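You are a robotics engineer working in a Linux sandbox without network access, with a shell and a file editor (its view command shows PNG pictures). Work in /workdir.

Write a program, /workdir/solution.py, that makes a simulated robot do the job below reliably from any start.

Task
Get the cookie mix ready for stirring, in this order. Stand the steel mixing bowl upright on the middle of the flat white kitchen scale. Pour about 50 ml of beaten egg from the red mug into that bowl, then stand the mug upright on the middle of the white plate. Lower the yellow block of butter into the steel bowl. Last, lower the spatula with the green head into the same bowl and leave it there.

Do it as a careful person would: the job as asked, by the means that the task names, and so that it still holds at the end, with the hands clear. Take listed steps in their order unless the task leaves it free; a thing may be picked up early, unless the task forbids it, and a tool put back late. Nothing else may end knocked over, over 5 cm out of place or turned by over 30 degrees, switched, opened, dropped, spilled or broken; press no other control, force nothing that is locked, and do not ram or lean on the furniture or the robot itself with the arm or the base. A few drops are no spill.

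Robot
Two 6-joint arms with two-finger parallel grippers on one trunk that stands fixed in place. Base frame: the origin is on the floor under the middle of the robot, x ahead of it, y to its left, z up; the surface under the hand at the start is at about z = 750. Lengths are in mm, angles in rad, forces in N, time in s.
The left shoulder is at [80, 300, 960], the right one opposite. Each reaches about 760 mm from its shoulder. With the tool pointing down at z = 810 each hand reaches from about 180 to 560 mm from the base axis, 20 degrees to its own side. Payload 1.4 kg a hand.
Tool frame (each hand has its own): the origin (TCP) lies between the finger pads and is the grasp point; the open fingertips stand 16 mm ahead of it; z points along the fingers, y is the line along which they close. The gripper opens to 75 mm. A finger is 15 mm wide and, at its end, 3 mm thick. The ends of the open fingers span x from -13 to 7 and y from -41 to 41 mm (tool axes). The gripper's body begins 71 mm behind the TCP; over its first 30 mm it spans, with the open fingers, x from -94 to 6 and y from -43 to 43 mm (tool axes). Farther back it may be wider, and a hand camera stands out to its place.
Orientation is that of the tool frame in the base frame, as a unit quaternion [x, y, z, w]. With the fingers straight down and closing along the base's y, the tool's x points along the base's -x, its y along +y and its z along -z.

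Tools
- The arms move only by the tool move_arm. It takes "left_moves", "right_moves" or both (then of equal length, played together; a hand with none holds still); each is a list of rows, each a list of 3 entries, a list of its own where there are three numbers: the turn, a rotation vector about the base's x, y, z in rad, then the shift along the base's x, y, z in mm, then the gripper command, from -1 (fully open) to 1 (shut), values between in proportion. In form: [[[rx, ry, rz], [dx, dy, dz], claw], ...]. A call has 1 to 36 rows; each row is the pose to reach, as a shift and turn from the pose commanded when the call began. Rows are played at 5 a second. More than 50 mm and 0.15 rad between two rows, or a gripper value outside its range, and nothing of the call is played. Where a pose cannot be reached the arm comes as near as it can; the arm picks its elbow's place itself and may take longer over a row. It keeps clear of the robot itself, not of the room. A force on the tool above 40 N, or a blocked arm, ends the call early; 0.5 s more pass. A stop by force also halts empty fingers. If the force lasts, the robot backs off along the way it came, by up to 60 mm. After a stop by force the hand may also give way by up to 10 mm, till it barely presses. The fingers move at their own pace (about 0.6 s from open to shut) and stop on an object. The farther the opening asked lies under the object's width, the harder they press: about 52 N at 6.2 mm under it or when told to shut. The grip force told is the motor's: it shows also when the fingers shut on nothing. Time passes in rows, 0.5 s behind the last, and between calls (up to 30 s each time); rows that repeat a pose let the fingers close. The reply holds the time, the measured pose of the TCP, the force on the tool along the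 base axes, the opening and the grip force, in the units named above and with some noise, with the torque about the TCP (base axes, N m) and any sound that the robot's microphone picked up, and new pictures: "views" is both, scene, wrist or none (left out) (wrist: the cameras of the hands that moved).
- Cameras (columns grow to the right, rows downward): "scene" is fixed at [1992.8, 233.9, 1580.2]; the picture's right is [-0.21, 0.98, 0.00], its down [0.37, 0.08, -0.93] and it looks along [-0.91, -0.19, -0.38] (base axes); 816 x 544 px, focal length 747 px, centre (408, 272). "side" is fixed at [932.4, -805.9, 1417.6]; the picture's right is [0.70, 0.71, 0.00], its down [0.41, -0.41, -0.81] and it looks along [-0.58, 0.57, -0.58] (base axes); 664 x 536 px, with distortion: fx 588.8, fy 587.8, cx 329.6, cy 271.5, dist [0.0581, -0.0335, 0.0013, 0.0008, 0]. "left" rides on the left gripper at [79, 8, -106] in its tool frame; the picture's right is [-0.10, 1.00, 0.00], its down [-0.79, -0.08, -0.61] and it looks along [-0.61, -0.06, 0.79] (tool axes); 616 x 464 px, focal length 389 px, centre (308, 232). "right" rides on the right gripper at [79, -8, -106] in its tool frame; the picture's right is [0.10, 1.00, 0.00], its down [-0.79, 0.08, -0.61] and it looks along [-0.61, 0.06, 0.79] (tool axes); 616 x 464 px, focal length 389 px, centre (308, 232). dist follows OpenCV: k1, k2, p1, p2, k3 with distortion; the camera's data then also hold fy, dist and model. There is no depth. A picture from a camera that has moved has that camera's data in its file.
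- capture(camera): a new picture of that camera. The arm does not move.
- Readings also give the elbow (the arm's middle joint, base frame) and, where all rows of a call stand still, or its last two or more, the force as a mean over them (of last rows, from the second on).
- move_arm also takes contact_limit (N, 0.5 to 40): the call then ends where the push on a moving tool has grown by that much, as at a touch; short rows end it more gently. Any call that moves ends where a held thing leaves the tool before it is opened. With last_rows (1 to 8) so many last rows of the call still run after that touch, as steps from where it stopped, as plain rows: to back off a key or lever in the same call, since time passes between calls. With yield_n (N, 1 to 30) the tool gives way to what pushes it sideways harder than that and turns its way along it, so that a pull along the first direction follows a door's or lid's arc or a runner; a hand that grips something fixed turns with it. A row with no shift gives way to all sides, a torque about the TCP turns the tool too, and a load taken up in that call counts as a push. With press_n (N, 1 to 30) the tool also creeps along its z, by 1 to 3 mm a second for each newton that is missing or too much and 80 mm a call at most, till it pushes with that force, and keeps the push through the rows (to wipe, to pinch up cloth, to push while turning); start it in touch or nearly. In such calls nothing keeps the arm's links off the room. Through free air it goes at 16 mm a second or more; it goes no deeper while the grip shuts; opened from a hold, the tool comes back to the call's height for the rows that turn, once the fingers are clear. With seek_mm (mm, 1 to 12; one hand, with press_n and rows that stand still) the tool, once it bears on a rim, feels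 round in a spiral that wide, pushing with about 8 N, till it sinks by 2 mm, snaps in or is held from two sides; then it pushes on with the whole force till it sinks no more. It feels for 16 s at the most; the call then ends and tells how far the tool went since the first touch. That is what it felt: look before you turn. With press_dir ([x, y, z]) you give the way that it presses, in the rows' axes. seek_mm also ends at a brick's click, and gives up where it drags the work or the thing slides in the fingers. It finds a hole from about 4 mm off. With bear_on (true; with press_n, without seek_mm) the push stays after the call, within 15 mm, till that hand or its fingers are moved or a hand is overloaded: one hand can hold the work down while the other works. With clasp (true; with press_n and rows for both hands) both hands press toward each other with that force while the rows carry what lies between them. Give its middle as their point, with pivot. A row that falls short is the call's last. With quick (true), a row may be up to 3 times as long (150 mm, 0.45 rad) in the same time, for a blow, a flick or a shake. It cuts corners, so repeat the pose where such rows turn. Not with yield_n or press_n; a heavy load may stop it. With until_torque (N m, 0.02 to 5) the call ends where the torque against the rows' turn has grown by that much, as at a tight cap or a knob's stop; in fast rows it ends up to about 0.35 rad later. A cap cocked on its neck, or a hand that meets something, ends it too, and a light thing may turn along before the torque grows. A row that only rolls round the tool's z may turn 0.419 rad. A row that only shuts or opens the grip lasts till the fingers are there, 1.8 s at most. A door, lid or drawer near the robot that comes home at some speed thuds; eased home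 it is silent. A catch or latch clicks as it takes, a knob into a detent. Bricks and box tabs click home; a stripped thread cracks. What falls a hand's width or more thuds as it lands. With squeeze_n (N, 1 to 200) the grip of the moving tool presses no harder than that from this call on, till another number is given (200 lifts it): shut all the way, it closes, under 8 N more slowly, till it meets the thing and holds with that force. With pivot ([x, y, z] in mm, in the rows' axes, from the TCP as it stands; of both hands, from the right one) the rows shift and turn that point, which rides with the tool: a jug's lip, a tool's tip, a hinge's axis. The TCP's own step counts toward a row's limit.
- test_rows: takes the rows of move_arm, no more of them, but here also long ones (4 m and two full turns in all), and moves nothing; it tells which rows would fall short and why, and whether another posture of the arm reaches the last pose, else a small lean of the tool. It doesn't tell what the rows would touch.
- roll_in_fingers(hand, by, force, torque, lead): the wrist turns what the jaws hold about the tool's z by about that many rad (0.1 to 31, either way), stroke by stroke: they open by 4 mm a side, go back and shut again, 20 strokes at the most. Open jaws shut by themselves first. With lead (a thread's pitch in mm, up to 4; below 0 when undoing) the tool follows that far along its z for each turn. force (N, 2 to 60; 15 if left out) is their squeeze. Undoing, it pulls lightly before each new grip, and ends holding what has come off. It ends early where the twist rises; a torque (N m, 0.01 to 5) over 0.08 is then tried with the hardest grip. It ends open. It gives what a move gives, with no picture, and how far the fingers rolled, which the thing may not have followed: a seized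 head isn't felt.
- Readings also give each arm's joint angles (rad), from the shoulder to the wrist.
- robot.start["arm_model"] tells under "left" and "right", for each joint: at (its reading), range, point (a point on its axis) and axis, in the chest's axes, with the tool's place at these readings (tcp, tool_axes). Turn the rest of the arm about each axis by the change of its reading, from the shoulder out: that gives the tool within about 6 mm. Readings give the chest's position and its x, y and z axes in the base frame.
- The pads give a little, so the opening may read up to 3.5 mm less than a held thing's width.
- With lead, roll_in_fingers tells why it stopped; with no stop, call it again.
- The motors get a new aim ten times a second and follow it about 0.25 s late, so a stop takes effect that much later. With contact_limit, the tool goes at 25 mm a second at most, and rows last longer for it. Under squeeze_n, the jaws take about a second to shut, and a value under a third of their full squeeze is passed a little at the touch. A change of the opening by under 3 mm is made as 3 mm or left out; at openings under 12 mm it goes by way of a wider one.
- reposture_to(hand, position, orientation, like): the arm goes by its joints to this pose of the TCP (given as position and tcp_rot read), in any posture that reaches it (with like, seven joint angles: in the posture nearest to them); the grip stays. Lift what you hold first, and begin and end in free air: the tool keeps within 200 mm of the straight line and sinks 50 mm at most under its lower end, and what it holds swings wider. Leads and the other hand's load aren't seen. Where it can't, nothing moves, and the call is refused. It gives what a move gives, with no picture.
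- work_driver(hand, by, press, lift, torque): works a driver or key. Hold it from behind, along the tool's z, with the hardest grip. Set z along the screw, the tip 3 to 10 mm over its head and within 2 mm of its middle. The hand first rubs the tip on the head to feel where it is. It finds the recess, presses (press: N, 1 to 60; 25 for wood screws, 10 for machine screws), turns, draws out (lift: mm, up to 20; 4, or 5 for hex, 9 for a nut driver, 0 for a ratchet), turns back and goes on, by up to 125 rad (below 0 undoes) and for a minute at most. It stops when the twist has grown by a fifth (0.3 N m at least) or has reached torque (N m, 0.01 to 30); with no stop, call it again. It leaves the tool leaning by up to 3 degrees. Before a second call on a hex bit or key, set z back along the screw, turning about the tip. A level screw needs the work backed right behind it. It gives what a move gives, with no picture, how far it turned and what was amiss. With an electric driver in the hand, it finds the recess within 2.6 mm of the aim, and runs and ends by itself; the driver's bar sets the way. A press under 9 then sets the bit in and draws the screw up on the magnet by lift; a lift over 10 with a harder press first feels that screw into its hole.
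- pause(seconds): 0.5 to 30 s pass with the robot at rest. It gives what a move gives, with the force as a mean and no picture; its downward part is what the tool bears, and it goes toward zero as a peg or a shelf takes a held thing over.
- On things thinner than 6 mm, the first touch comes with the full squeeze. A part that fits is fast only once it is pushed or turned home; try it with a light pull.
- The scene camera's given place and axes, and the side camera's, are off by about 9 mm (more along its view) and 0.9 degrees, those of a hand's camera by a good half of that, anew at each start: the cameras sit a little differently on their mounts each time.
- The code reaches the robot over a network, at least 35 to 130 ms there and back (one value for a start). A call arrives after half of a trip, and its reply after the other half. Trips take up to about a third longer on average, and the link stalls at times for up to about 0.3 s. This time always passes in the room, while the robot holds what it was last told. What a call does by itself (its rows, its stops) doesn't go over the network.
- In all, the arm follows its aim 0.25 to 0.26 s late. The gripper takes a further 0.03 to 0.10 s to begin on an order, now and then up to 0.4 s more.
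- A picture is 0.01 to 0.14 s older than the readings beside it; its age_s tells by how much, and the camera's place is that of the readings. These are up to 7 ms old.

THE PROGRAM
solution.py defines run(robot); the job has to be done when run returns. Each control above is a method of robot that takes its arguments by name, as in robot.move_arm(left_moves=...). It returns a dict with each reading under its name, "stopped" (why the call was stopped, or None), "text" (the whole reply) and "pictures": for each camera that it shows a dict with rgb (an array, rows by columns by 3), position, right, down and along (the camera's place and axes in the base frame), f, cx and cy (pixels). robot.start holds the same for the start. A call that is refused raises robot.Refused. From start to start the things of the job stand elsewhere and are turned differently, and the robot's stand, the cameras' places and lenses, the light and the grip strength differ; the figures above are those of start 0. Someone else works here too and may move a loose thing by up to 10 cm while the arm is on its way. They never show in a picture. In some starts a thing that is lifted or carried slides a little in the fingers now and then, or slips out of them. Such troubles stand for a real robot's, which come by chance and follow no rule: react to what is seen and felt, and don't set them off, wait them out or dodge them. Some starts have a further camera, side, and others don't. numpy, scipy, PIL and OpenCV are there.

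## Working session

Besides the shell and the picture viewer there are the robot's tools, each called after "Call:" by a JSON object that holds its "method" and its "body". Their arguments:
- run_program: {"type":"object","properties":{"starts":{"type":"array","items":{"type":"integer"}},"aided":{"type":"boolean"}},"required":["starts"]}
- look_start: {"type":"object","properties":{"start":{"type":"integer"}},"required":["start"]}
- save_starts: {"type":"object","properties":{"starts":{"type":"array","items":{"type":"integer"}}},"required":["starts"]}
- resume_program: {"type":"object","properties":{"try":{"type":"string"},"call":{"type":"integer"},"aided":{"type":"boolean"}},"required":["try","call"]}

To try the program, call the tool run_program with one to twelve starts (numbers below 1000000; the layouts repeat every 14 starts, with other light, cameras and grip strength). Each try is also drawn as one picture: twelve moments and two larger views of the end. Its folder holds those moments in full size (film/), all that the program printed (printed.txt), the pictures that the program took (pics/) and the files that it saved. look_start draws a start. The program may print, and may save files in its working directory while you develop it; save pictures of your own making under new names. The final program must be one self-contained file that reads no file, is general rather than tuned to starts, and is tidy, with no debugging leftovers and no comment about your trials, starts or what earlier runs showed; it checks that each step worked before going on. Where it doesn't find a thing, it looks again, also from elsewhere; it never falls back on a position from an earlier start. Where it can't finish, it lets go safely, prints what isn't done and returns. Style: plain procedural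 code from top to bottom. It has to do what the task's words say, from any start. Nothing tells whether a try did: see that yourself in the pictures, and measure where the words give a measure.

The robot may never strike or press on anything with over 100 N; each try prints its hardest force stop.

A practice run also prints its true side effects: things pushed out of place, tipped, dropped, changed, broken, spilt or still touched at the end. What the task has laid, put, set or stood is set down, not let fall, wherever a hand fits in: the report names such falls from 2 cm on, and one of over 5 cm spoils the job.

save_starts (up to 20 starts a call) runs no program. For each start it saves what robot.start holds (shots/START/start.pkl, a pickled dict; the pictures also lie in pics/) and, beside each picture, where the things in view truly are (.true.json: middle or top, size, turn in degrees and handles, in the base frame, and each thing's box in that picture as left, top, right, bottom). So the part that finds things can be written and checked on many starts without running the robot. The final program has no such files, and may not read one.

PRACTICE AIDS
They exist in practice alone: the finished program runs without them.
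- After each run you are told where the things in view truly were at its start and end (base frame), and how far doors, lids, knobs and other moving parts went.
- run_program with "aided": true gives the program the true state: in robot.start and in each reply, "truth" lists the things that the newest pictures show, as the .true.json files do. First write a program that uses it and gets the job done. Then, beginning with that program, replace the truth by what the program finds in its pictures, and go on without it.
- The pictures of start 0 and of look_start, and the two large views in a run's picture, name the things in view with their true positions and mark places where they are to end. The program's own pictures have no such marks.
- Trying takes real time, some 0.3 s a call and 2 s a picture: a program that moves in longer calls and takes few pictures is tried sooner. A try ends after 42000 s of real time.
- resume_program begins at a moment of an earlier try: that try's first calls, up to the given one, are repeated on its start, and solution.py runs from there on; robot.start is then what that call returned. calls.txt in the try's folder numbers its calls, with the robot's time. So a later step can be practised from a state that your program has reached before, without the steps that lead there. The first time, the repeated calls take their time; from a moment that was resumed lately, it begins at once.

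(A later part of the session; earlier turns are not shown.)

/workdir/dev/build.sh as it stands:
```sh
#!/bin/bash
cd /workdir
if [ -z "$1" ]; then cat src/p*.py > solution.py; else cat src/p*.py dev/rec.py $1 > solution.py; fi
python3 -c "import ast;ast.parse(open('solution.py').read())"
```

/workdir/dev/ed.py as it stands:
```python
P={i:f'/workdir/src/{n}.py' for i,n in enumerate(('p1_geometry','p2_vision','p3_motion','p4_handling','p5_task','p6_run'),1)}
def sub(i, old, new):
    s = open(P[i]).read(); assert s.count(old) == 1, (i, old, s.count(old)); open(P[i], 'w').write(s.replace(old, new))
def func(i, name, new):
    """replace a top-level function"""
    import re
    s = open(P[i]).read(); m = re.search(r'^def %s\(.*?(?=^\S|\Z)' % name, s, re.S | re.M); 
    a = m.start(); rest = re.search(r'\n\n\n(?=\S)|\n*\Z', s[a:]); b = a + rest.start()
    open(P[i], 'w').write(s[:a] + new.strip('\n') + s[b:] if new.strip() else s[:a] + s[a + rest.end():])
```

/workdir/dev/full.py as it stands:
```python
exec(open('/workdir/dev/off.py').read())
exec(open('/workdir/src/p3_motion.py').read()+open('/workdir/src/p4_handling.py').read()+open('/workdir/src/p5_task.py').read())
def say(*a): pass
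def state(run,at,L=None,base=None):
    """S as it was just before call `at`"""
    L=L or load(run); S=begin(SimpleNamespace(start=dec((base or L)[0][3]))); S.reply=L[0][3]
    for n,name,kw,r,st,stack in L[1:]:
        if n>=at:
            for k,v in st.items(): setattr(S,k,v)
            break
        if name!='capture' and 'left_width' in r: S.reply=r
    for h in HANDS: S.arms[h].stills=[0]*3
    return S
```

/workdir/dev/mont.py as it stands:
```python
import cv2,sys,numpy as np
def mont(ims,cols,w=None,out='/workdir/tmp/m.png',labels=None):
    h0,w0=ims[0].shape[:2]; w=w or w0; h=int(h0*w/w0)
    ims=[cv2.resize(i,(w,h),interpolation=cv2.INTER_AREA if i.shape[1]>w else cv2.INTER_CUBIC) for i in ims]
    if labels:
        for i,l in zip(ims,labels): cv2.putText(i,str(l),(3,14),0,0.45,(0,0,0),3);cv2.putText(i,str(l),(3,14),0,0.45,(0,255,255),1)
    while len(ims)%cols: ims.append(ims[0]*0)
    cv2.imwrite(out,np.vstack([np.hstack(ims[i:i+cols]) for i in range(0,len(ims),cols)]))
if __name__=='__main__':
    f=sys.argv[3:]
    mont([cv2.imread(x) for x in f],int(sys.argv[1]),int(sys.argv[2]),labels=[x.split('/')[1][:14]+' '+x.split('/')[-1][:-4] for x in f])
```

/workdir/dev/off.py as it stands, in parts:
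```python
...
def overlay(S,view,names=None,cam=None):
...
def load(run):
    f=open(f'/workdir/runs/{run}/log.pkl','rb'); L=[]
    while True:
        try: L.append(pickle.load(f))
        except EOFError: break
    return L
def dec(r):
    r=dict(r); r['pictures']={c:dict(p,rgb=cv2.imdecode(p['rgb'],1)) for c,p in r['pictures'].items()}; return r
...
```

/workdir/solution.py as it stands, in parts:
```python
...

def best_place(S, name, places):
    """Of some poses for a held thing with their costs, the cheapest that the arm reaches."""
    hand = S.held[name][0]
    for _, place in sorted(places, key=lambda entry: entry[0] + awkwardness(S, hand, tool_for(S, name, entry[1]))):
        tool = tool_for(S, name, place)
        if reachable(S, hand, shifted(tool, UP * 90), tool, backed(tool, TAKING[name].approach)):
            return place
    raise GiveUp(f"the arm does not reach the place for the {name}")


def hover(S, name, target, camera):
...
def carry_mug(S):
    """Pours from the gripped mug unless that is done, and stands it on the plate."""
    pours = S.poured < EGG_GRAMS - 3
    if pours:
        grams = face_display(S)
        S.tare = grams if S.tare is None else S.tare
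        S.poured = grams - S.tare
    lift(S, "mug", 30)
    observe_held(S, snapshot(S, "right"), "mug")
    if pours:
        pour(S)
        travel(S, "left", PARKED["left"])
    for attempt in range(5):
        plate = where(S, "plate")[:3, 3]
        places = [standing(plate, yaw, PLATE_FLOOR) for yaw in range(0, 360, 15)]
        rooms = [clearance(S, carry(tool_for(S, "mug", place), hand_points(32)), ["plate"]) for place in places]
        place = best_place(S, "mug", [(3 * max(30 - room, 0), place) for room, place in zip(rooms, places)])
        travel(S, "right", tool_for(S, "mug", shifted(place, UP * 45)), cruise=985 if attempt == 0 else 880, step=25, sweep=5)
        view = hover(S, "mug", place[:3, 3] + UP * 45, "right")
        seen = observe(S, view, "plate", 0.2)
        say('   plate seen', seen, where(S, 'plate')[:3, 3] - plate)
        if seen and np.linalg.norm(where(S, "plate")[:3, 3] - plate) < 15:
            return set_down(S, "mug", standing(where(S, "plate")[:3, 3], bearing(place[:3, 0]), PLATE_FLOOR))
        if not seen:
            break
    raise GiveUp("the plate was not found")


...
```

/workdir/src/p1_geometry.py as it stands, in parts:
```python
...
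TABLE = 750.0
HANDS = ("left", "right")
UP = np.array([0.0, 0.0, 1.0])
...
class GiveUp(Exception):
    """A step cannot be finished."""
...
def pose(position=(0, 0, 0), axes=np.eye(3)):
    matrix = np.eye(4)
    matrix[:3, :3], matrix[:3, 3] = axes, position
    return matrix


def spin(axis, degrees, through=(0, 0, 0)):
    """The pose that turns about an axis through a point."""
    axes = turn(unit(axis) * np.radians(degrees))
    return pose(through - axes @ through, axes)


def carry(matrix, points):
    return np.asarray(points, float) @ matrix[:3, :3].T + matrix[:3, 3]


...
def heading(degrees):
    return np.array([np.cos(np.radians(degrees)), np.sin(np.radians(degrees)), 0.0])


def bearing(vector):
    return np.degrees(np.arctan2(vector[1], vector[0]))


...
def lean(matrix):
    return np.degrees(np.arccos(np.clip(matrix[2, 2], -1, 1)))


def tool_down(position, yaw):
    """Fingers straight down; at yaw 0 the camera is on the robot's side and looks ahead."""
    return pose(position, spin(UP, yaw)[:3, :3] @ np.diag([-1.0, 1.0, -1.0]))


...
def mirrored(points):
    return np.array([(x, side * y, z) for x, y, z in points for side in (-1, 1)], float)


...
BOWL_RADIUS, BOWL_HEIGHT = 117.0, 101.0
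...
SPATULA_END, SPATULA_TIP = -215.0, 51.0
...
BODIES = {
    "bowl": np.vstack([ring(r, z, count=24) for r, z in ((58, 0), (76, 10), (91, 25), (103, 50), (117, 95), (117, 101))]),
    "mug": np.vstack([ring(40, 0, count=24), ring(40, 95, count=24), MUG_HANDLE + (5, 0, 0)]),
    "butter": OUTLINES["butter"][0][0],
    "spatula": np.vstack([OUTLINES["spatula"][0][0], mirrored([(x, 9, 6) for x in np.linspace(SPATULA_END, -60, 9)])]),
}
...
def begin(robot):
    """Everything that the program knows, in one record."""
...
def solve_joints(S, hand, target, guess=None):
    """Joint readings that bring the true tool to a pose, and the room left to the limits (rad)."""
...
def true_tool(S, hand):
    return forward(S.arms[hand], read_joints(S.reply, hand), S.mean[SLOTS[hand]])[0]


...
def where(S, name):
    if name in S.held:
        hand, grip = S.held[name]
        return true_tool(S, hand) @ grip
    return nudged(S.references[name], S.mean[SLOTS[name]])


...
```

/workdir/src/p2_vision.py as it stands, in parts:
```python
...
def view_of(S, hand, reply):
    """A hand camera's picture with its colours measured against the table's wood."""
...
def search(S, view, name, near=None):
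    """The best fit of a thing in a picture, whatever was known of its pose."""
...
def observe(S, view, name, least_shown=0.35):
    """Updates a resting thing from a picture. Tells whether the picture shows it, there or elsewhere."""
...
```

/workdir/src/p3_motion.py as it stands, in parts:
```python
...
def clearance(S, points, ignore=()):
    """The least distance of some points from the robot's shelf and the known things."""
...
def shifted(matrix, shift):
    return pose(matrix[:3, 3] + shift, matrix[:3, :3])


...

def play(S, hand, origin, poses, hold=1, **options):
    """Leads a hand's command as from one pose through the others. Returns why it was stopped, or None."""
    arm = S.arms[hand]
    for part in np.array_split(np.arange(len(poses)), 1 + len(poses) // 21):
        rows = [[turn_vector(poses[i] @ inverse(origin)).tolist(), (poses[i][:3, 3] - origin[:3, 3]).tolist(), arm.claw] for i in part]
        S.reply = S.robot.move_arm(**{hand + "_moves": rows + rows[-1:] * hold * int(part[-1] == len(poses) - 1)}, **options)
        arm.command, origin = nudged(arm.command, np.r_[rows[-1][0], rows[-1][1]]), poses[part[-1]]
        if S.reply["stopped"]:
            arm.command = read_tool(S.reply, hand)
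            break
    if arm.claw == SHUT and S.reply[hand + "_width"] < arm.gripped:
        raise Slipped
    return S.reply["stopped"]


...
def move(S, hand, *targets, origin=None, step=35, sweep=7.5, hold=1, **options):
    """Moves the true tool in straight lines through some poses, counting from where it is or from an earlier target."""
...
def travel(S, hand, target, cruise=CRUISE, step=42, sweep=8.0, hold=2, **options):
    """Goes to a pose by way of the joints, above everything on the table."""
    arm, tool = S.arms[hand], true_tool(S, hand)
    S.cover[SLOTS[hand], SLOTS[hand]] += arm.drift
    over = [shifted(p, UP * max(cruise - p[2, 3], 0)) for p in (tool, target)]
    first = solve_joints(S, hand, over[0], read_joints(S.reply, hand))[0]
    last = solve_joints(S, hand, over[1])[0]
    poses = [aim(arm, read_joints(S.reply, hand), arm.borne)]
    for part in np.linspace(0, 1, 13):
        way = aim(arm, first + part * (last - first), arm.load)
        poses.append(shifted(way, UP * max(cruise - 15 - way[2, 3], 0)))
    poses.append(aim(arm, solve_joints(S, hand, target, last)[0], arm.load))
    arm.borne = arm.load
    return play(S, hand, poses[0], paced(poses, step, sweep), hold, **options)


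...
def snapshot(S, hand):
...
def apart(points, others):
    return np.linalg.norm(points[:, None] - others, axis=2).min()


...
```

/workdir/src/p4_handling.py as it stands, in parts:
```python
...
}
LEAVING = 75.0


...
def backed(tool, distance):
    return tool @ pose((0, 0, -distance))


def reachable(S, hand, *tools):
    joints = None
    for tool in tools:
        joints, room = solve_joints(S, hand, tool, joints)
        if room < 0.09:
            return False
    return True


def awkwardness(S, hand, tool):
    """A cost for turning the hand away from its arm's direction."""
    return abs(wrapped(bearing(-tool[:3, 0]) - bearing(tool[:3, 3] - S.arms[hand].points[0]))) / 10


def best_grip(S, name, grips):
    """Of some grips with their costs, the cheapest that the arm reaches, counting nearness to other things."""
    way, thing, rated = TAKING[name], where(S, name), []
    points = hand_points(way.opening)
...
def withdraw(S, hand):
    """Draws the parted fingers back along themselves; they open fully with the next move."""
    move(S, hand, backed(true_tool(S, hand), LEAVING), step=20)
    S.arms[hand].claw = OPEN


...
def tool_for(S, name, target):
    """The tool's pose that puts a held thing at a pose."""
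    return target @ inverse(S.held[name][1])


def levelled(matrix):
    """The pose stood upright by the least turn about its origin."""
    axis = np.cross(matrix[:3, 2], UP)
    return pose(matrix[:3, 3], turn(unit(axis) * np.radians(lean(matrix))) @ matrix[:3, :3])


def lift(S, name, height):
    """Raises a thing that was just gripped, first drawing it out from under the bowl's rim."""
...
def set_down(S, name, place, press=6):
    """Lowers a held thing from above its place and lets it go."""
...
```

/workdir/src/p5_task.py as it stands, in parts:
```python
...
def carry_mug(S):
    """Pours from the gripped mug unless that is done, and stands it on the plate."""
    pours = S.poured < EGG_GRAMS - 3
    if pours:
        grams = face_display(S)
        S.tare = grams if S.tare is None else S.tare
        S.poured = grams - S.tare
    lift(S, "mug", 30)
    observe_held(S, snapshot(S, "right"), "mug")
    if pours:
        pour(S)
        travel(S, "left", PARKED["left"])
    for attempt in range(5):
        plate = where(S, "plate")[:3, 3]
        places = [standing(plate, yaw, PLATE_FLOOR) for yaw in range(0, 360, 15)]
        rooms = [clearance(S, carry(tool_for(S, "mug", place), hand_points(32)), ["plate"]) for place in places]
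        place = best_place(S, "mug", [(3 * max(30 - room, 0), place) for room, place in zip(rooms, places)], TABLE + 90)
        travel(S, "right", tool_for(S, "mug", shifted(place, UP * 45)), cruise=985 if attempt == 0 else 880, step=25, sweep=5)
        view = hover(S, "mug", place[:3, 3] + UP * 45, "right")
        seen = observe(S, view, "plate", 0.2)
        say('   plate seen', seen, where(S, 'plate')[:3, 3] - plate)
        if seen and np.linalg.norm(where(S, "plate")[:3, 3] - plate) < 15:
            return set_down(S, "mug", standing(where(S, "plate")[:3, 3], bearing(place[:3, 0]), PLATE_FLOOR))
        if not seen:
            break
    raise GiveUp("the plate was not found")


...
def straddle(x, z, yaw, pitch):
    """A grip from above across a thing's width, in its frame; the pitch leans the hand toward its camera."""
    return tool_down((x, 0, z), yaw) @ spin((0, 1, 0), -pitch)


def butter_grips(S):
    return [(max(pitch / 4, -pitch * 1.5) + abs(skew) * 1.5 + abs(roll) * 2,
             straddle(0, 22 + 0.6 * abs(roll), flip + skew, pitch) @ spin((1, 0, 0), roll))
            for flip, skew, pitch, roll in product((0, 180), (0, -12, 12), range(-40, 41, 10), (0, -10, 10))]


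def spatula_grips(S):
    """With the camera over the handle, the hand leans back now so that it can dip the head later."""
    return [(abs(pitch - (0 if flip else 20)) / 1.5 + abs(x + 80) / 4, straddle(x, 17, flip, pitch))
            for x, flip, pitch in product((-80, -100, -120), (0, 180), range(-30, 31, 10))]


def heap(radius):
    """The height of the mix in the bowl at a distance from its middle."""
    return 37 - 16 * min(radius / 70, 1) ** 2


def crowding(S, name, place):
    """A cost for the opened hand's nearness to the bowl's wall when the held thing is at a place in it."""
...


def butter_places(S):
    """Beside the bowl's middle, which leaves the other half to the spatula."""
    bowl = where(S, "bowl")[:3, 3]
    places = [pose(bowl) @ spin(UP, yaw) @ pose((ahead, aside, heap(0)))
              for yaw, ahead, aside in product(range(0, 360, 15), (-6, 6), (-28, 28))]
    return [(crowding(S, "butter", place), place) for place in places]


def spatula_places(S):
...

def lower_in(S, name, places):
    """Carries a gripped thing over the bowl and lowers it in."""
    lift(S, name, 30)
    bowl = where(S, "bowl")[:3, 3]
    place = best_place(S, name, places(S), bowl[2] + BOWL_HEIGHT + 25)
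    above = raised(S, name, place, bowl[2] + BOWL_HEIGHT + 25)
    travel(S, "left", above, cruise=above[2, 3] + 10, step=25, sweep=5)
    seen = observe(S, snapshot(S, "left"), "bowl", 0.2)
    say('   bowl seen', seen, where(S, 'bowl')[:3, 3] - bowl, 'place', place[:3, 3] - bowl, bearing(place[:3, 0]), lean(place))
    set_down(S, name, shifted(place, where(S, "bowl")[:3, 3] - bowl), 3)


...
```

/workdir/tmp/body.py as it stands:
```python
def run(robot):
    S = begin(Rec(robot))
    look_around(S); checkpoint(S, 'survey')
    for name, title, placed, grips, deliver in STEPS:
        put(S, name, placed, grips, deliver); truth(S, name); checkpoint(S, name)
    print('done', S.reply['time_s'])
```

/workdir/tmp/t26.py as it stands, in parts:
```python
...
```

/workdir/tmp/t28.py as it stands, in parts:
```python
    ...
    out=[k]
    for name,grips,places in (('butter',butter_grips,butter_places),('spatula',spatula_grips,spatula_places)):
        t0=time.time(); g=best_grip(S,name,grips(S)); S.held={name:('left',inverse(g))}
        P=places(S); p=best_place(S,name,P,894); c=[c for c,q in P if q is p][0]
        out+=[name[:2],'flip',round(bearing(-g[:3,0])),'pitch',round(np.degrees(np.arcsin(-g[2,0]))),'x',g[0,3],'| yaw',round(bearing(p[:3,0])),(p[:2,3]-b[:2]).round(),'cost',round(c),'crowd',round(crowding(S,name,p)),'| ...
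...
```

```bash
cd /workdir && cat > tmp/t29.py <<'EOF'
exec(open('/workdir/dev/full.py').read())
S=state('012_start8',197); S.mean[:]=0
print('max z (TCP) with room>0.09, by distance from the shoulder (rows) and pitch (cols -20..20)')
for r in (300,350,400,450,500,550):
    out=[]
    for pitch in (-20,-10,0,10,20):
        zs=[z for z in range(780,1101,10) if solve_joints(S,'left',tool_down(np.r_[S.arms['left'].points[0][:2]+r*heading(-35)[:2],z],-35)@spin((0,1,0),-pitch))[1]>0.09]
        out.append(max(zs,default=0))
    print(r,out)
EOF
python3 tmp/t29.py
```

```text
max z (TCP) with room>0.09, by distance from the shoulder (rows) and pitch (cols -20..20)
300 [900, 950, 1000, 1040, 1090]
350 [850, 920, 980, 1030, 1080]
400 [0, 870, 940, 1010, 1070]
450 [0, 0, 880, 970, 1030]
500 [0, 0, 0, 890, 980]
550 [0, 0, 0, 0, 880]
```

```bash
cd /workdir && python3 - <<'EOF'
exec(open('/workdir/dev/ed.py').read())
func(4,'reachable','')
sub(3,'''def play(S, hand''','''def reachable(S, hand, *tools):
    joints = None
    for tool in tools:
        joints, room = solve_joints(S, hand, tool, joints)
        if room < 0.09:
            return False
    return True


def eased(S, hand, tool):
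    """A pose in free air, with the fingers swung away from the shoulder by as much as the wrist needs."""
    axis = np.cross(tool[:3, 3] - S.arms[hand].points[0], UP)
    choices = [spin(axis, degrees, tool[:3, 3]) @ tool for degrees in range(0, 36, 5)]
    return next((choice for choice in choices if reachable(S, hand, choice)), tool)


def play(S, hand''')
sub(3,'over = [shifted(p, UP * max(cruise - p[2, 3], 0)) for p in (tool, target)]','over = [eased(S, hand, shifted(p, UP * (cruise - p[2, 3]))) if p[2, 3] < cruise else p for p in (tool, target)]')
sub(4,'''    move(S, hand, backed(true_tool(S, hand), LEAVING), step=20)
''','''    move(S, hand, *[eased(S, hand, backed(true_tool(S, hand), back)) for back in (35, 75)], step=20)
''')
sub(4,'LEAVING = 75.0\n','')
func(4,'raised','')
func(4,'best_place','''
def best_place(S, name, places):
    """Of some poses for a held thing with their costs, the cheapest that the arm reaches."""
    hand = S.held[name][0]
    for _, place in sorted(places, key=lambda entry: entry[0] + 2 * awkwardness(S, hand, tool_for(S, name, entry[1]))):
        tool = tool_for(S, name, place)
        if reachable(S, hand, shifted(tool, UP * 15), tool):
            return place
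    raise GiveUp(f"the arm does not reach the place for the {name}")
''')
sub(5,'''zip(rooms, places)], TABLE + 90)''','''zip(rooms, places)])''')
sub(5,'max(pitch / 4, -pitch * 1.5)','abs(pitch - 10) / 4 + 2 * max(abs(pitch - 10) - 10, 0)')
sub(5,'(0 if flip else 20)','(0 if flip else 30)')
sub(5,'straddle(x, 17, flip, pitch)','straddle(x, 18, flip, pitch)')
func(5,'butter_places','''
def butter_places(S):
    """Beside the bowl's middle, which leaves the other half to the spatula."""
    bowl = where(S, "bowl")[:3, 3]
    places = [pose(bowl) @ spin(UP, yaw) @ pose((ahead, aside, heap(0) + max(abs(dip) - 10, 0))) @ spin((0, 1, 0), dip)
              for yaw, ahead, aside, dip in product(range(0, 360, 20), (-6, 6), (-28, 28), range(-20, 21, 10))]
    return [(crowding(S, "butter", place) + lean(place), place) for place in places]
''')
func(5,'lower_in','''
def above_rim(S, name, place):
    """The tool's pose that has a held thing over its place in the bowl, as level as may be and clear of the rim."""
    tool = pose(tool_for(S, name, place)[:3, 3], tool_for(S, name, levelled(place))[:3, :3])
    for _ in range(3):
        lowest = carry(tool @ S.held[name][1], BODIES[name])[:, 2].min()
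        tool = eased(S, "left", shifted(tool, UP * (where(S, "bowl")[2, 3] + BOWL_HEIGHT + 25 - lowest)))
    return tool


def lower_in(S, name, places):
    """Carries a gripped thing over the bowl and lowers it in."""
    lift(S, name, 30)
    bowl, place = where(S, "bowl")[:3, 3], best_place(S, name, places(S))
    above = above_rim(S, name, place)
    travel(S, "left", above, cruise=above[2, 3] + 10, step=25, sweep=5)
    seen = observe(S, snapshot(S, "left"), "bowl", 0.2)
    say('   bowl seen', seen, where(S, 'bowl')[:3, 3] - bowl, 'place', place[:3, 3] - bowl, bearing(place[:3, 0]), lean(place))
    set_down(S, name, shifted(place, where(S, "bowl")[:3, 3] - bowl), 3)
''')
EOF
sed -i "s/best_place(S,name,P,894)/best_place(S,name,P)/; s/'||'\]/'dip',round(lean(p)),'up',round(above_rim(S,name,p)[2,3]),round(lean(above_rim(S,name,p)@inverse(g))),'||']/; s/out=\[k\]/out=[k,b[:2].round()]/" tmp/t28.py; python3 tmp/t28.py
```

```text
0 [398.   0.] bu flip 0 pitch -10 x 0.0 | yaw -40 [13. 25.] cost 10 crowd 0 dip 10 up 926 15 || sp flip 0 pitch 20 x -80.0 | yaw -40 [ -3. -31.] cost 7 crowd 0 dip 26 up 909 0 ||
1 [448.  50.] bu flip 12 pitch 10 x 0.0 | yaw -40 [13. 25.] cost 0 crowd 0 dip 0 up 914 0 || sp flip 0 pitch 30 x -80.0 | yaw -40 [ -3. -31.] cost 7 crowd 0 dip 26 up 909 0 ||
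2 [398.   0.] bu flip 180 pitch 10 x 0.0 | yaw 140 [23. 18.] cost 0 crowd 0 dip 0 up 914 0 || sp flip 0 pitch 10 x -80.0 | yaw 10 [13. 29.] cost 45 crowd 0 dip 26 up 909 0 ||
3 [398.  50.] bu flip 0 pitch 10 x 0.0 | yaw -40 [-13. -25.] cost 0 crowd 0 dip 0 up 914 0 || sp flip 0 pitch 30 x -80.0 | yaw -40 [30.  9.] cost 7 crowd 0 dip 26 up 909 0 ||
4 [398. 100.] bu flip 180 pitch 10 x 0.0 | yaw 140 [-13. -25.] cost 0 crowd 0 dip 0 up 914 0 || sp flip 0 pitch 30 x -80.0 | yaw -40 [30.  9.] cost 7 crowd 0 dip 26 up 909 0 ||
5 [398. 100.] bu flip 180 pitch 10 x 0.0 | yaw 140 [-13. -25.] cost 0 crowd 0 dip 0 up 914 0 || sp flip 0 pitch 30 x -80.0 | yaw -40 [30.  9.] cost 7 crowd 0 dip 26 up 909 0 ||
6 [398.   0.] bu flip 0 pitch 30 x 0.0 | yaw -40 [23. 18.] cost 10 crowd 0 dip 10 up 914 0 || sp flip 0 pitch 30 x -80.0 | yaw -40 [ -3. -31.] cost 7 crowd 0 dip 26 up 909 0 ||
7 [448. 100.] bu flip 0 pitch 0 x 0.0 | yaw -20 [ 4. 28.] cost 0 crowd 0 dip 0 up 914 0 || sp flip 0 pitch 30 x -80.0 | yaw -20 [  7. -30.] cost 7 crowd 0 dip 26 up 909 0 ||
8 [398.  50.] bu flip 0 pitch -10 x 0.0 | yaw -40 [-23. -18.] cost 10 crowd 0 dip 10 up 922 10 || sp flip 180 pitch 0 x -80.0 | yaw 140 [ 3. 31.] cost 7 crowd 0 dip 26 up 930 10 ||
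9 [348.  50.] bu flip 0 pitch 10 x 0.0 | yaw -40 [23. 18.] cost 0 crowd 0 dip 0 up 914 0 || sp flip 0 pitch 30 x -80.0 | yaw -40 [ -3. -31.] cost 7 crowd 0 dip 26 up 909 0 ||
10 [398.  50.] bu flip 0 pitch -10 x 0.0 | yaw -40 [-23. -18.] cost 10 crowd 0 dip 10 up 922 10 || sp flip 180 pitch 0 x -80.0 | yaw 140 [ 3. 31.] cost 7 crowd 0 dip 26 up 930 10 ||
11 [348.   0.] bu flip -168 pitch 20 x 0.0 | yaw 120 [-27.  -9.] cost 0 crowd 0 dip 0 up 920 0 || sp flip 180 pitch 0 x -80.0 | yaw 120 [14. 28.] cost 7 crowd 0 dip 26 up 929 10 ||
12 [398.  50.] bu flip 0 pitch 10 x 0.0 | yaw -40 [-13. -25.] cost 0 crowd 0 dip 0 up 914 0 || sp flip 0 pitch 30 x -80.0 | yaw -40 [30.  9.] cost 7 crowd 0 dip 26 up 909 0 ||
13 [398.  50.] bu flip 180 pitch 20 x 0.0 | yaw 140 [-13. -25.] cost 0 crowd 0 dip 0 up 914 0 || sp flip 180 pitch 0 x -80.0 | yaw 140 [ 3. 31.] cost 7 crowd 0 dip 26 up 930 10 ||
```

```bash
cd /workdir && python3 - <<'EOF'
exec(open('/workdir/dev/ed.py').read())
func(5,'spatula_places','''
def spatula_places(S):
    """With the head on the mix beside the butter, and the handle just over the rim."""
    bowl, found = where(S, "bowl")[:3, 3], []
    blade = mirrored([(x, y, 0) for x in range(-50, 51, 10) for y in (9, 27)] + [(x, 9, 0) for x in range(-110, -50, 10)])
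    for yaw, aside, flatter in product(range(0, 360, 10), (-50, -38, -26, 26, 38, 50), (0, 5, 10)):
        ahead, behind = np.sqrt(78 ** 2 - (abs(aside) + 20) ** 2), np.sqrt(112 ** 2 - aside ** 2)
        drop = BOWL_HEIGHT + 6 - heap(np.hypot(ahead, abs(aside) - 20))
        place = (pose(bowl) @ spin(UP, yaw) @ pose((-behind, aside, BOWL_HEIGHT + 6))
                 @ spin((0, 1, 0), np.degrees(np.arctan2(drop, ahead + behind)) - flatter)
                 @ pose((np.hypot(drop, ahead + behind) - SPATULA_TIP, 0, 0)))
        room = apart(carry(place, blade)[:, :2], S.butter_spots[::3, :2])
        if clearance(S, carry(place, BODIES["spatula"]), ["bowl", "butter"]) > 15:
            found.append((4 * max(12 - room, 0) + abs(aside) / 4 + 1.5 * flatter + crowding(S, "spatula", place), place))
    return found
''')
EOF
python3 tmp/t28.py | sed -n 3p | cut -c100-; dev/build.sh tmp/body.py
cat > dev/rep.py <<'EOF'
# short report of runs: rep.py prefix
import sys,glob,re,os
for d in sorted(glob.glob(f'/workdir/runs/{sys.argv[1]}*'),key=lambda s:int(s.split('start')[-1])):
    T=open(d+'/out.txt').read().split('\n'); print('==',os.path.basename(d))
    disp=[float(l.split()[2]) for l in T if l.startswith('   display')]
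    print('  pour',' '.join(f'{float(l.split()[2]):.0f}:{l.split()[3]}' for l in T if 'POUR' in l and l.split()[3]!='0'),'| likeness min',min(disp,default=0),'n',len(disp),'| spots',*[l.split()[2] for l in T if 'spots' in l],'| handle',*[l.split()[1] for l in T if l.startswith('   handle')])
    for l in T:
        if re.search('UNSEEN|SCALE NOT|False|stopped|MOVED',l) or (l.startswith('   unmoved') and float(l.split()[1])>6) or re.search('TRUE (butter|spatula)',l): print('  ',l.strip()[:230])
EOF
```

```text
ip 0 pitch 10 x -80.0 | yaw -50 [-20. -36.] cost 24 crowd 0 dip 17 up 909 0 ||
```

Call:
{"method": "run_program", "body": {"starts": [0,1,2,5,8,11], "aided": true}}

```text
start 0: the program ran to its end; ended at 291 s after 217 calls; force stops 0; side effects: none; picture: runs/013_start0/film.png
truly, at the start (base frame, mm): steel mixing bowl middle [570.0, 150.0, 801.0], turned -90.0 degrees; kitchen scale pan top [398.0, 0.0, 768.0], turned -90.0 degrees; mug middle [392.0, -173.0, 797.0], turned -120.0 degrees; side plate middle [351.0, -496.0, 761.0], turned 72.0 degrees; butter middle [256.0, 198.0, 768.0], turned 22.0 degrees; silicone spatula middle [339.0, 364.0, 756.0], turned 8.0 degrees; lid middle [570.0, 370.0, 853.0], turned -80.0 degrees; choc spread jar middle [570.0, 370.0, 805.0], turned -80.0 degrees; kitchen scale middle [380.0, 0.0, 759.0], turned -90.0 degrees; checked tea towel middle [679.0, -207.0, 752.0], its own corners [[620.0, -395.0, 751.0], [619.0, -394.0, 753.0], [874.0, -235.0, 753.0], [875.0, -236.0, 751.0]], 51% lying open; teaspoon middle [350.0, 650.0, 757.0], turned -90.0 degrees; wooden spoon middle [680.0, -475.0, 758.0], turned 2.0 degrees; salt drum lid middle [814.0, 255.0, 928.0], turned -65.0 degrees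; salt drum middle [814.0, 255.0, 840.0], turned -65.0 degrees
truly, at the end (base frame, mm): steel mixing bowl middle [395.0, -6.0, 819.0], turned -109.0 degrees; kitchen scale pan top [398.0, 0.0, 768.0], turned -90.0 degrees; mug middle [334.0, -494.0, 802.0], turned 164.0 degrees; side plate middle [351.0, -496.0, 761.0], turned 72.0 degrees; butter middle [430.0, 15.0, 819.0], turned -41.0 degrees; silicone spatula middle [331.0, 16.0, 858.0], turned -51.0 degrees; lid middle [570.0, 370.0, 853.0], turned -80.0 degrees; choc spread jar middle [570.0, 370.0, 805.0], turned -80.0 degrees; teaspoon middle [350.0, 650.0, 757.0], turned -90.0 degrees; dial middle [550.0, 745.0, 798.0], turned to 0.0 degrees (shut 0.0, open 355.0); wooden spoon middle [680.0, -475.0, 758.0], turned 2.0 degrees
truly, parts that move: kitchen scale tare button slides from 0 (shut) to 2 (open) mm: -0 at the start, -0 to -0 on the way, -0 at the end; dial turns from 0 (shut) to 355 (open) degrees: 0 at the start, 0 to 0 on the way, 0 at the end
poured 49 tare 933 tilt 74
done 290.9

start 1: the program ran to its end; ended at 333 s after 251 calls; force stops 0; side effects: none; picture: runs/013_start1/film.png
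truly, at the start (base frame, mm): steel mixing bowl middle [620.0, 200.0, 801.0], turned -90.0 degrees; kitchen scale pan top [448.0, 50.0, 768.0], turned -90.0 degrees; mug middle [331.0, -185.0, 797.0], turned -160.0 degrees; side plate middle [383.0, -399.0, 761.0], turned -124.0 degrees; butter middle [313.0, 194.0, 768.0], turned 4.0 degrees; silicone spatula middle [404.0, 422.0, 756.0], turned 8.0 degrees; lid middle [620.0, 420.0, 853.0], turned -80.0 degrees; choc spread jar middle [620.0, 420.0, 805.0], turned -80.0 degrees; kitchen scale middle [430.0, 50.0, 759.0], turned -90.0 degrees; kitchen scale tare button middle [344.0, -5.0, 769.0], slid to -0.0 (shut 0.0, open 2.0); checked tea towel middle [729.0, -157.0, 752.0], its own corners [[670.0, -345.0, 751.0], [669.0, -344.0, 753.0], [924.0, -185.0, 753.0], [925.0, -186.0, 751.0]], 51% lying open; wooden spoon middle [730.0, -425.0, 758.0], turned 2.0 degrees
truly, at the end (base frame, mm): steel mixing bowl middle [448.0, 27.0, 819.0], turned -119.0 degrees; kitchen scale pan top [448.0, 50.0, 768.0], turned -90.0 degrees; mug middle [370.0, -389.0, 802.0], turned 150.0 degrees; side plate middle [383.0, -399.0, 761.0], turned -124.0 degrees; butter middle [425.0, 20.0, 820.0], turned -42.0 degrees; silicone spatula middle [419.0, 89.0, 854.0], turned -28.0 degrees; lid middle [620.0, 420.0, 853.0], turned -80.0 degrees; choc spread jar middle [620.0, 420.0, 805.0], turned -80.0 degrees; kitchen scale middle [430.0, 50.0, 759.0], turned -90.0 degrees
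truly, parts that move: kitchen scale tare button slides from 0 (shut) to 2 (open) mm: -0 at the start, -0 to -0 on the way, -0 at the end
poured 53 tare 933 tilt 75
done 332.4

start 2: the program crashed; ended at 135 s after 102 calls; force stops 0; side effects: mug is still touched; picture: runs/013_start2/film.png
truly, at the start (base frame, mm): steel mixing bowl middle [570.0, 150.0, 801.0], turned -90.0 degrees; kitchen scale pan top [398.0, 0.0, 768.0], turned -90.0 degrees; mug middle [358.0, -193.0, 797.0], turned 29.0 degrees; side plate middle [320.0, -472.0, 761.0], turned 112.0 degrees; butter middle [262.0, 153.0, 768.0], turned 130.0 degrees; silicone spatula middle [307.0, 408.0, 756.0], turned 39.0 degrees; lid middle [570.0, 370.0, 853.0], turned -80.0 degrees; choc spread jar middle [570.0, 370.0, 805.0], turned -80.0 degrees; kitchen scale tare button middle [294.0, -55.0, 769.0], slid to -0.0 (shut 0.0, open 2.0); kitchen scale middle [380.0, 0.0, 759.0], turned -90.0 degrees; checked tea towel middle [679.0, -207.0, 752.0], its own corners [[620.0, -395.0, 751.0], [619.0, -394.0, 753.0], [874.0, -235.0, 753.0], [875.0, -236.0, 751.0]], 51% lying open; teaspoon middle [350.0, 650.0, 757.0], turned -90.0 degrees; wooden spoon middle [680.0, -475.0, 758.0], turned 2.0 degrees; salt drum lid middle [814.0, 255.0, 928.0], turned -65.0 degrees; salt drum middle [814.0, 255.0, 840.0], turned -65.0 degrees
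truly, at the end (base frame, mm): steel mixing bowl middle [397.0, -4.0, 819.0], turned -112.0 degrees; kitchen scale pan top [398.0, 0.0, 768.0], turned -90.0 degrees; mug middle [360.0, -194.0, 798.0], turned 26.0 degrees; side plate middle [320.0, -472.0, 761.0], turned 112.0 degrees; butter middle [262.0, 153.0, 768.0], turned 130.0 degrees; silicone spatula middle [307.0, 408.0, 756.0], turned 39.0 degrees; kitchen scale tare button middle [294.0, -55.0, 769.0], slid to -0.0 (shut 0.0, open 2.0); kitchen scale middle [380.0, 0.0, 759.0], turned -90.0 degrees; checked tea towel middle [679.0, -207.0, 752.0], its own corners [[620.0, -395.0, 751.0], [619.0, -394.0, 753.0], [874.0, -235.0, 753.0], [875.0, -236.0, 751.0]], 51% lying open; lid middle [570.0, 370.0, 853.0], turned -80.0 degrees; wooden spoon middle [680.0, -475.0, 758.0], turned 2.0 degrees; choc spread jar middle [570.0, 370.0, 805.0], turned -80.0 degrees
truly, parts that move: kitchen scale tare button slides from 0 (shut) to 2 (open) mm: -0 at the start, -0 to -0 on the way, -0 at the end; dial turns from 0 (shut) to 355 (open) degrees: 0 at the start, 0 to 0 on the way, 0 at the end
Traceback (most recent call last):
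  File "solution.py", line 1441, in run
    put(S, name, placed, grips, deliver); truth(S, name); checkpoint(S, name)
    ~~~^^^^^^^^^^^^^^^^^^^^^^^^^^^^^^^^^
  File "solution.py", line 1392, in put
    deliver(S)
    ~~~~~~~^^^
  File "solution.py", line 1229, in carry_mug
    grams = face_display(S)
  File "solution.py", line 1174, in face_display
    raise GiveUp("the scale's display cannot be read")
<run_path>.GiveUp: the scale's display cannot be read

start 5: the program ran to its end; ended at 286 s after 217 calls; force stops 0; side effects: none; picture: runs/013_start5/film.png
truly, at the start (base frame, mm): steel mixing bowl middle [570.0, 250.0, 801.0], turned -90.0 degrees; kitchen scale pan top [398.0, 100.0, 768.0], turned -90.0 degrees; mug middle [332.0, -65.0, 797.0], turned -150.0 degrees; side plate middle [330.0, -397.0, 761.0], turned -142.0 degrees; butter middle [316.0, 302.0, 768.0], turned 106.0 degrees; silicone spatula middle [345.0, 439.0, 756.0], turned -7.0 degrees; kitchen scale middle [380.0, 100.0, 759.0], turned -90.0 degrees; lid middle [570.0, 470.0, 853.0], turned -80.0 degrees; choc spread jar middle [570.0, 470.0, 805.0], turned -80.0 degrees; kitchen scale tare button middle [294.0, 45.0, 769.0], slid to -0.0 (shut 0.0, open 2.0); wooden spoon middle [680.0, -375.0, 758.0], turned 2.0 degrees; checked tea towel middle [679.0, -107.0, 752.0], its own corners [[620.0, -295.0, 751.0], [619.0, -294.0, 753.0], [874.0, -135.0, 753.0], [875.0, -136.0, 751.0]], 51% lying open; salt drum lid middle [814.0, 355.0, 928.0], turned -65.0 degrees; salt drum middle [814.0, 355.0, 840.0], turned -65.0 degrees; baking tray middle [700.0, -565.0, 759.0], turned 0.0 degrees; teaspoon middle [350.0, 750.0, 757.0], turned -90.0 degrees
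truly, at the end (base frame, mm): steel mixing bowl middle [393.0, 93.0, 819.0], turned -109.0 degrees; kitchen scale pan top [398.0, 100.0, 768.0], turned -90.0 degrees; mug middle [314.0, -394.0, 802.0], turned 167.0 degrees; side plate middle [330.0, -397.0, 761.0], turned -142.0 degrees; butter middle [370.0, 68.0, 822.0], turned 140.0 degrees; silicone spatula middle [373.0, 159.0, 853.0], turned -38.0 degrees; lid middle [570.0, 470.0, 853.0], turned -80.0 degrees; choc spread jar middle [570.0, 470.0, 805.0], turned -80.0 degrees; teaspoon middle [350.0, 750.0, 757.0], turned -90.0 degrees; kitchen scale middle [380.0, 100.0, 759.0], turned -90.0 degrees; kitchen scale tare button middle [294.0, 45.0, 769.0], slid to -0.0 (shut 0.0, open 2.0); wooden spoon middle [680.0, -375.0, 758.0], turned 2.0 degrees
truly, parts that move: kitchen scale tare button slides from 0 (shut) to 2 (open) mm: -0 at the start, -0 to -0 on the way, -0 at the end
poured 53 tare 933 tilt 75
done 285.8

start 8: the program ran to its end; ended at 300 s after 224 calls; force stops 0; side effects: none; picture: runs/013_start8/film.png
truly, at the start (base frame, mm): steel mixing bowl middle [570.0, 200.0, 801.0], turned -90.0 degrees; kitchen scale pan top [398.0, 50.0, 768.0], turned -90.0 degrees; mug middle [355.0, -148.0, 797.0], turned 147.0 degrees; side plate middle [349.0, -408.0, 761.0], turned -158.0 degrees; butter middle [260.0, 254.0, 768.0], turned 22.0 degrees; silicone spatula middle [405.0, 423.0, 756.0], turned -91.0 degrees; lid middle [570.0, 420.0, 853.0], turned -80.0 degrees; choc spread jar middle [570.0, 420.0, 805.0], turned -80.0 degrees; kitchen scale middle [380.0, 50.0, 759.0], turned -90.0 degrees; kitchen scale tare button middle [294.0, -5.0,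 769.0], slid to -0.0 (shut 0.0, open 2.0); checked tea towel middle [679.0, -157.0, 752.0], its own corners [[620.0, -345.0, 751.0], [619.0, -344.0, 753.0], [874.0, -185.0, 753.0], [875.0, -186.0, 751.0]], 51% lying open; wooden spoon middle [680.0, -425.0, 758.0], turned 2.0 degrees; teaspoon middle [350.0, 700.0, 757.0], turned -90.0 degrees; salt drum lid middle [814.0, 305.0, 928.0], turned -65.0 degrees; salt drum middle [814.0, 305.0, 840.0], turned -65.0 degrees
truly, at the end (base frame, mm): steel mixing bowl middle [395.0, 45.0, 819.0], turned -108.0 degrees; kitchen scale pan top [398.0, 50.0, 768.0], turned -90.0 degrees; mug middle [334.0, -399.0, 802.0], turned 149.0 degrees; side plate middle [349.0, -408.0, 761.0], turned -158.0 degrees; butter middle [365.0, 23.0, 818.0], turned -42.0 degrees; silicone spatula middle [467.0, 34.0, 857.0], turned 141.0 degrees; lid middle [570.0, 420.0, 853.0], turned -80.0 degrees; choc spread jar middle [570.0, 420.0, 805.0], turned -80.0 degrees; teaspoon middle [350.0, 700.0, 757.0], turned -90.0 degrees; kitchen scale middle [380.0, 50.0, 759.0], turned -90.0 degrees
truly, parts that move: kitchen scale tare button slides from 0 (shut) to 2 (open) mm: -0 at the start, -0 to -0 on the way, -0 at the end
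poured 49 tare 933 tilt 73
done 299.5

start 11: the program ran to its end; ended at 343 s after 243 calls; force stops 0; side effects: none; picture: runs/013_start11/film.png
truly, at the start (base frame, mm): steel mixing bowl middle [520.0, 150.0, 801.0], turned -90.0 degrees; kitchen scale pan top [348.0, 0.0, 768.0], turned -90.0 degrees; mug middle [314.0, -207.0, 797.0], turned -69.0 degrees; side plate middle [291.0, -425.0, 761.0], turned -73.0 degrees; butter middle [314.0, 177.0, 768.0], turned 150.0 degrees; silicone spatula middle [288.0, 361.0, 756.0], turned 156.0 degrees; lid middle [520.0, 370.0, 853.0], turned -80.0 degrees; choc spread jar middle [520.0, 370.0, 805.0], turned -80.0 degrees; checked tea towel middle [629.0, -207.0, 752.0], its own corners [[570.0, -395.0, 751.0], [569.0, -394.0, 753.0], [824.0, -235.0, 753.0], [825.0, -236.0, 751.0]], 51% lying open; kitchen scale tare button middle [244.0, -55.0, 769.0], slid to -0.0 (shut 0.0, open 2.0); kitchen scale middle [330.0, 0.0, 759.0], turned -90.0 degrees; wooden spoon middle [630.0, -475.0, 758.0], turned 2.0 degrees; teaspoon middle [300.0, 650.0, 757.0], turned -90.0 degrees; salt drum middle [764.0, 255.0, 840.0], turned -65.0 degrees; tablespoon middle [760.0, -406.0, 754.0], turned -174.0 degrees
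truly, at the end (base frame, mm): steel mixing bowl middle [346.0, -14.0, 819.0], turned -115.0 degrees; kitchen scale pan top [348.0, 0.0, 768.0], turned -90.0 degrees; mug middle [304.0, -443.0, 802.0], turned -61.0 degrees; side plate middle [291.0, -425.0, 761.0], turned -73.0 degrees; butter middle [383.0, 3.0, 817.0], turned 134.0 degrees; silicone spatula middle [361.0, -72.0, 850.0], turned 130.0 degrees; lid middle [520.0, 370.0, 853.0], turned -80.0 degrees; choc spread jar middle [520.0, 370.0, 805.0], turned -80.0 degrees; teaspoon middle [300.0, 650.0, 757.0], turned -90.0 degrees; wooden spoon middle [630.0, -475.0, 758.0], turned 2.0 degrees; dial middle [500.0, 745.0, 798.0], turned to 0.0 degrees (shut 0.0, open 355.0); kitchen scale tare button middle [244.0, -55.0, 769.0], slid to -0.0 (shut 0.0, open 2.0); kitchen timer middle [500.0, 745.0, 767.0], turned -75.0 degrees
truly, parts that move: kitchen scale tare button slides from 0 (shut) to 2 (open) mm: -0 at the start, -0 to -0 on the way, -0 at the end; dial turns from 0 (shut) to 355 (open) degrees: 0 at the start, 0 to 0 on the way, 0 at the end
poured 49 tare 933 tilt 74
done 343.1
```

```bash
cd /workdir; python3 dev/rep.py 013; for k in 1 11; do echo "-- $k"; python3 tmp/t26.py 013_start$k bowl butter spatula | grep between | cut -c1-130; done; grep -e display -e face_display runs/013_start2/out.txt | cut -c1-120 | uniq | head -30
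```

```text
== 013_start0
  pour 69:22 74:48 | likeness min 0.9 n 35 | spots l 4662.0 l 3699.0 | handle 4.6 1.7 2.4 0.5 3.4 0.0
   mug held True bowl seen False
   TRUE butter [431.0, 13.0, 821.0] yaw -39.0 tilt 20 [786.0, 855.0]
   TRUE spatula [331.0, 16.0, 858.0] yaw -51.0 tilt 20 [805.0, 911.0]
== 013_start1
  pour 68:18 74:47 75:52 | likeness min 0.9 n 42 | spots l 6516.0 l 2538.0 | handle 4.1 0.0 1.5 2.1 5.0 1.7
   mug held True bowl seen False
   #198 put/take/move l 9 t 245.6 [326.6, 184.2, 793.3] F [1.4, 0.5, -1.5] w 74.9 0.0 stopped in row 7 (left hand): the force on the tool changed by as much as was asked; the commanded pose now lies on the row's line, as far along as
   bowl seen False [0. 0. 0.] place [-13.4 -25.3  37. ] -40.0 0.0
   TRUE butter [428.0, 20.0, 822.0] yaw -42.0 tilt 12 [793.0, 852.0]
   UNSEEN spatula
   TRUE spatula [419.0, 89.0, 854.0] yaw -28.0 tilt 27 [787.0, 921.0]
== 013_start2
  pour  | likeness min 0.3 n 12 | spots | handle 0.0 3.1 3.3 3.3 0.0
   UNSEEN bowl
   UNSEEN bowl
   UNSEEN bowl
== 013_start5
  pour 68:13 73:44 75:52 | likeness min 0.9 n 39 | spots l 6777.0 l 3456.0 | handle 7.8 3.3 9.4 0.6 0.6 1.7 0.0
   mug held True bowl seen False
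   TRUE butter [373.0, 68.0, 825.0] yaw 140.0 tilt 14 [793.0, 856.0]
   TRUE spatula [373.0, 159.0, 853.0] yaw -38.0 tilt 28 [783.0, 922.0]
== 013_start8
  pour 65:2 70:30 74:48 | likeness min 0.9 n 35 | spots l 6363.0 l 6390.0 | handle 6.3 7.1 5.0 3.3 5.0 1.2
   mug held True bowl seen False
   TRUE butter [368.0, 24.0, 821.0] yaw -41.0 tilt 12 [791.0, 850.0]
   UNSEEN spatula
   bowl seen False [0. 0. 0.] place [19.3 33.4 50.1] 140.0 26.9
   TRUE spatula [467.0, 34.0, 857.0] yaw 141.0 tilt 24 [797.0, 918.0]
== 013_start11
  pour 64:1 69:24 74:49 | likeness min 0.9 n 35 | spots l 4734.0 l 5004.0 | handle 7.2 0.0 7.3 7.0 8.9 0.0 3.7 0.2 0.0 6.4
   mug held True bowl seen False
   bowl seen False [0. 0. 0.] place [22.6 17.6 37. ] 140.0 0.0
   TRUE butter [383.0, 2.0, 818.0] yaw 135.0 tilt 15 [789.0, 848.0]
   bowl seen False [0. 0. 0.] place [-30.9  -3.6  46.1] 130.0 25.8
   TRUE spatula [361.0, -72.0, 850.0] yaw 130.0 tilt 26 [786.0, 915.0]
-- 1
bowl between 30 and 31 [620. 200. 801.] -> [623. 202. 801.] -86.0 1 put/take/set_claw
bowl between 197 and 198 [443.  45. 819.] -> [448.  27. 819.] -119.0 0 take/move/play
butter between 214 and 215 [434.  20. 823.] -> [429.  20. 823.] -42.0 11 set_down/release/set_claw
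spatula between 224 and 225 [404. 422. 756.] -> [415. 343. 756.] 8.0 0 take/move/play
spatula between 245 and 246 [414.  92. 863.] -> [419.  89. 854.] -28.0 27 set_down/release/set_claw
-- 11
bowl between 56 and 57 [520. 150. 801.] -> [524. 154. 801.] -85.0 0 put/take/set_claw
bowl between 206 and 207 [345.  -6. 819.] -> [346. -11. 819.] -114.0 0 take/move/play
butter between 216 and 217 [377.   1. 820.] -> [383.   1. 819.] 135.0 16 set_down/release/set_claw
spatula between 237 and 238 [358. -68. 859.] -> [362. -73. 851.] 129.0 26 set_down/release/set_claw
  #76 carry_mug/face_display/travel l 13 t 112.0 [266.0, 151.8, 865.4] F [-1.3, 0.7, 1.7] w 75.0 0.0 
   display 4113 0.4 9.0 -9.0
   display 4113 0.4 9.0 -9.5
  #85 carry_mug/face_display/travel l 11 t 120.6 [213.8, 127.1, 868.1] F [-0.9, 1.3, 2.2] w 75.0 0.0 
   display 7541 0.3 -3.5 -12.0
   display 4161 0.3 8.5 -12.0
   display 4161 0.3 8.0 -12.0
  #94 carry_mug/face_display/travel l 9 t 129.1 [213.5, 160.8, 889.2] F [-0.7, -0.2, 1.5] w 75.0 0.1 
   display 4144 0.5 10.0 -12.0
   display 4114 0.5 10.0 -12.0
```

```bash
cd /workdir && cat > dev/pics.py <<'EOF'
# overlays of chosen calls: pics.py cols width run:n,n run:n ...
exec(open('/workdir/dev/off.py').read())
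cols,w=int(sys.argv[1]),int(sys.argv[2]); ims=[]; lab=[]
for spec in sys.argv[3:]:
    run,ns=spec.split(':'); ns=[int(x) for x in ns.split(',')]; L=load(run); src=load(os.environ['BASE']) if 'BASE' in os.environ else L
    S=begin(SimpleNamespace(start=dec(src[0][3]))); S.reply=L[0][3]
    for i,(n,name,kw,r,st,stack) in enumerate(L):
        if name!='capture':
            if 'left_width' in r: S.reply=r
            continue
        if n not in ns: continue
        r=dec(r); st=L[min(i+1,len(L)-1)][4]
        for k,v in st.items(): setattr(S,k,v)
        for h in r['pictures']:
            if h in HANDS: S.arms[h].stills=[0]*3; ims.append(overlay(S,view_of(S,h,r)))
            else: ims.append(cv2.resize(r['pictures'][h]['rgb'][...,::-1],(616,464)))
            lab.append(f'{run[4:]} {n} {h} '+'/'.join(stack[-3:-1]))
mont(ims,cols,w,labels=lab)
EOF
grep -n -B1 UNSEEN runs/013_start2/out.txt | grep '#' | cut -c1-60; sed -n '/CHECKPOINT mug/,/lift/p' runs/013_start1/out.txt | cut -c1-130; sed -n '/CHECKPOINT mug/,/lift/p' runs/013_start11/out.txt | cut -c1-130
```

```text
16-  #22 put/take/travel l 16 t 37.3 [428.5, 188.0, 916.7] F
19-  #26 put/take/travel l 16 t 45.3 [428.9, 188.7, 915.2] F
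22-  #29 take/settle/move l 2 t 48.1 [441.0, 186.9, 875.5] F
CHECKPOINT mug 190
  #191 look_closely/look/travel l 11 t 236.9 [320.9, 188.9, 930.7] F [-1.7, 0.7, 1.0] w 74.9 0.1 
  #193 put/take/travel l 10 t 240.0 [294.7, 184.4, 873.7] F [-0.2, 0.6, 1.0] w 74.9 0.1 
   unmoved 1.0
  #195 put/take/move l 7 t 242.1 [306.3, 184.4, 816.5] F [-0.3, -0.5, 1.8] w 74.9 0.0 
  #196 take/settle/move l 2 t 243.1 [306.9, 186.1, 816.3] F [-0.8, -1.3, 1.9] w 74.9 0.1 
   unmoved 1.1
  #198 put/take/move l 9 t 245.6 [326.6, 184.2, 793.3] F [1.4, 0.5, -1.5] w 74.9 0.0 stopped in row 7 (left hand): the force on th
  #199 take/withdraw/move l 7 t 247.7 [310.7, 186.3, 865.1] F [-0.4, 1.4, -1.2] w 74.9 0.1 
  #200 look_closely/look/travel l 11 t 250.5 [320.1, 188.2, 934.6] F [-3.4, 1.1, -1.8] w 74.9 0.1 
  #202 put/take/travel l 10 t 253.5 [299.1, 182.7, 878.3] F [0.7, -0.1, 1.9] w 74.9 0.0 
   unmoved 0.1
  #204 put/take/move l 8 t 255.9 [307.4, 185.7, 814.8] F [-0.6, 0.0, 3.5] w 74.9 0.0 
   unmoved 0.1
  #206 put/take/move l 9 t 258.8 [314.6, 187.7, 775.8] F [-0.2, -0.5, 2.8] w 74.9 0.0 
  #207 put/take/set_claw l 2 t 261.0 [313.1, 187.8, 774.0] F [-0.5, 0.9, 1.8] w 52.4 5.5 
  #208 lower_in/lift/move l 6 t 262.8 [308.6, 200.8, 800.2] F [2.0, -1.4, -2.9] w 52.4 5.7 
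CHECKPOINT mug 199
  #200 look_closely/look/travel l 11 t 271.2 [316.0, 174.5, 934.4] F [-1.2, 1.1, 0.1] w 74.5 0.1 
  #202 put/take/travel l 10 t 274.2 [293.0, 204.3, 875.7] F [0.1, -0.3, 1.6] w 74.5 0.1 
   unmoved 0.2
  #204 put/take/move l 7 t 276.4 [305.8, 187.9, 823.3] F [-0.1, 1.2, 1.5] w 74.5 0.1 
  #205 take/settle/move l 2 t 277.4 [304.2, 186.2, 821.1] F [-0.1, 0.6, 1.9] w 74.5 0.1 
   unmoved 0.7
  #207 put/take/move l 9 t 280.4 [316.3, 170.4, 786.1] F [-4.1, 5.5, 6.6] w 74.5 0.1 
  #208 take/settle/move l 2 t 281.4 [318.7, 169.2, 783.9] F [-1.6, 4.5, 7.2] w 74.5 0.2 
  #209 take/settle/move l 2 t 282.4 [318.4, 169.2, 783.8] F [-1.7, 5.1, 7.2] w 74.5 0.2 
  #210 put/take/set_claw l 2 t 284.4 [308.6, 173.0, 775.5] F [0.3, -0.2, 1.4] w 53.5 5.2 
  #211 lower_in/lift/move l 6 t 286.7 [299.9, 184.7, 798.5] F [2.1, 0.1, -4.1] w 49.0 16.5 
```

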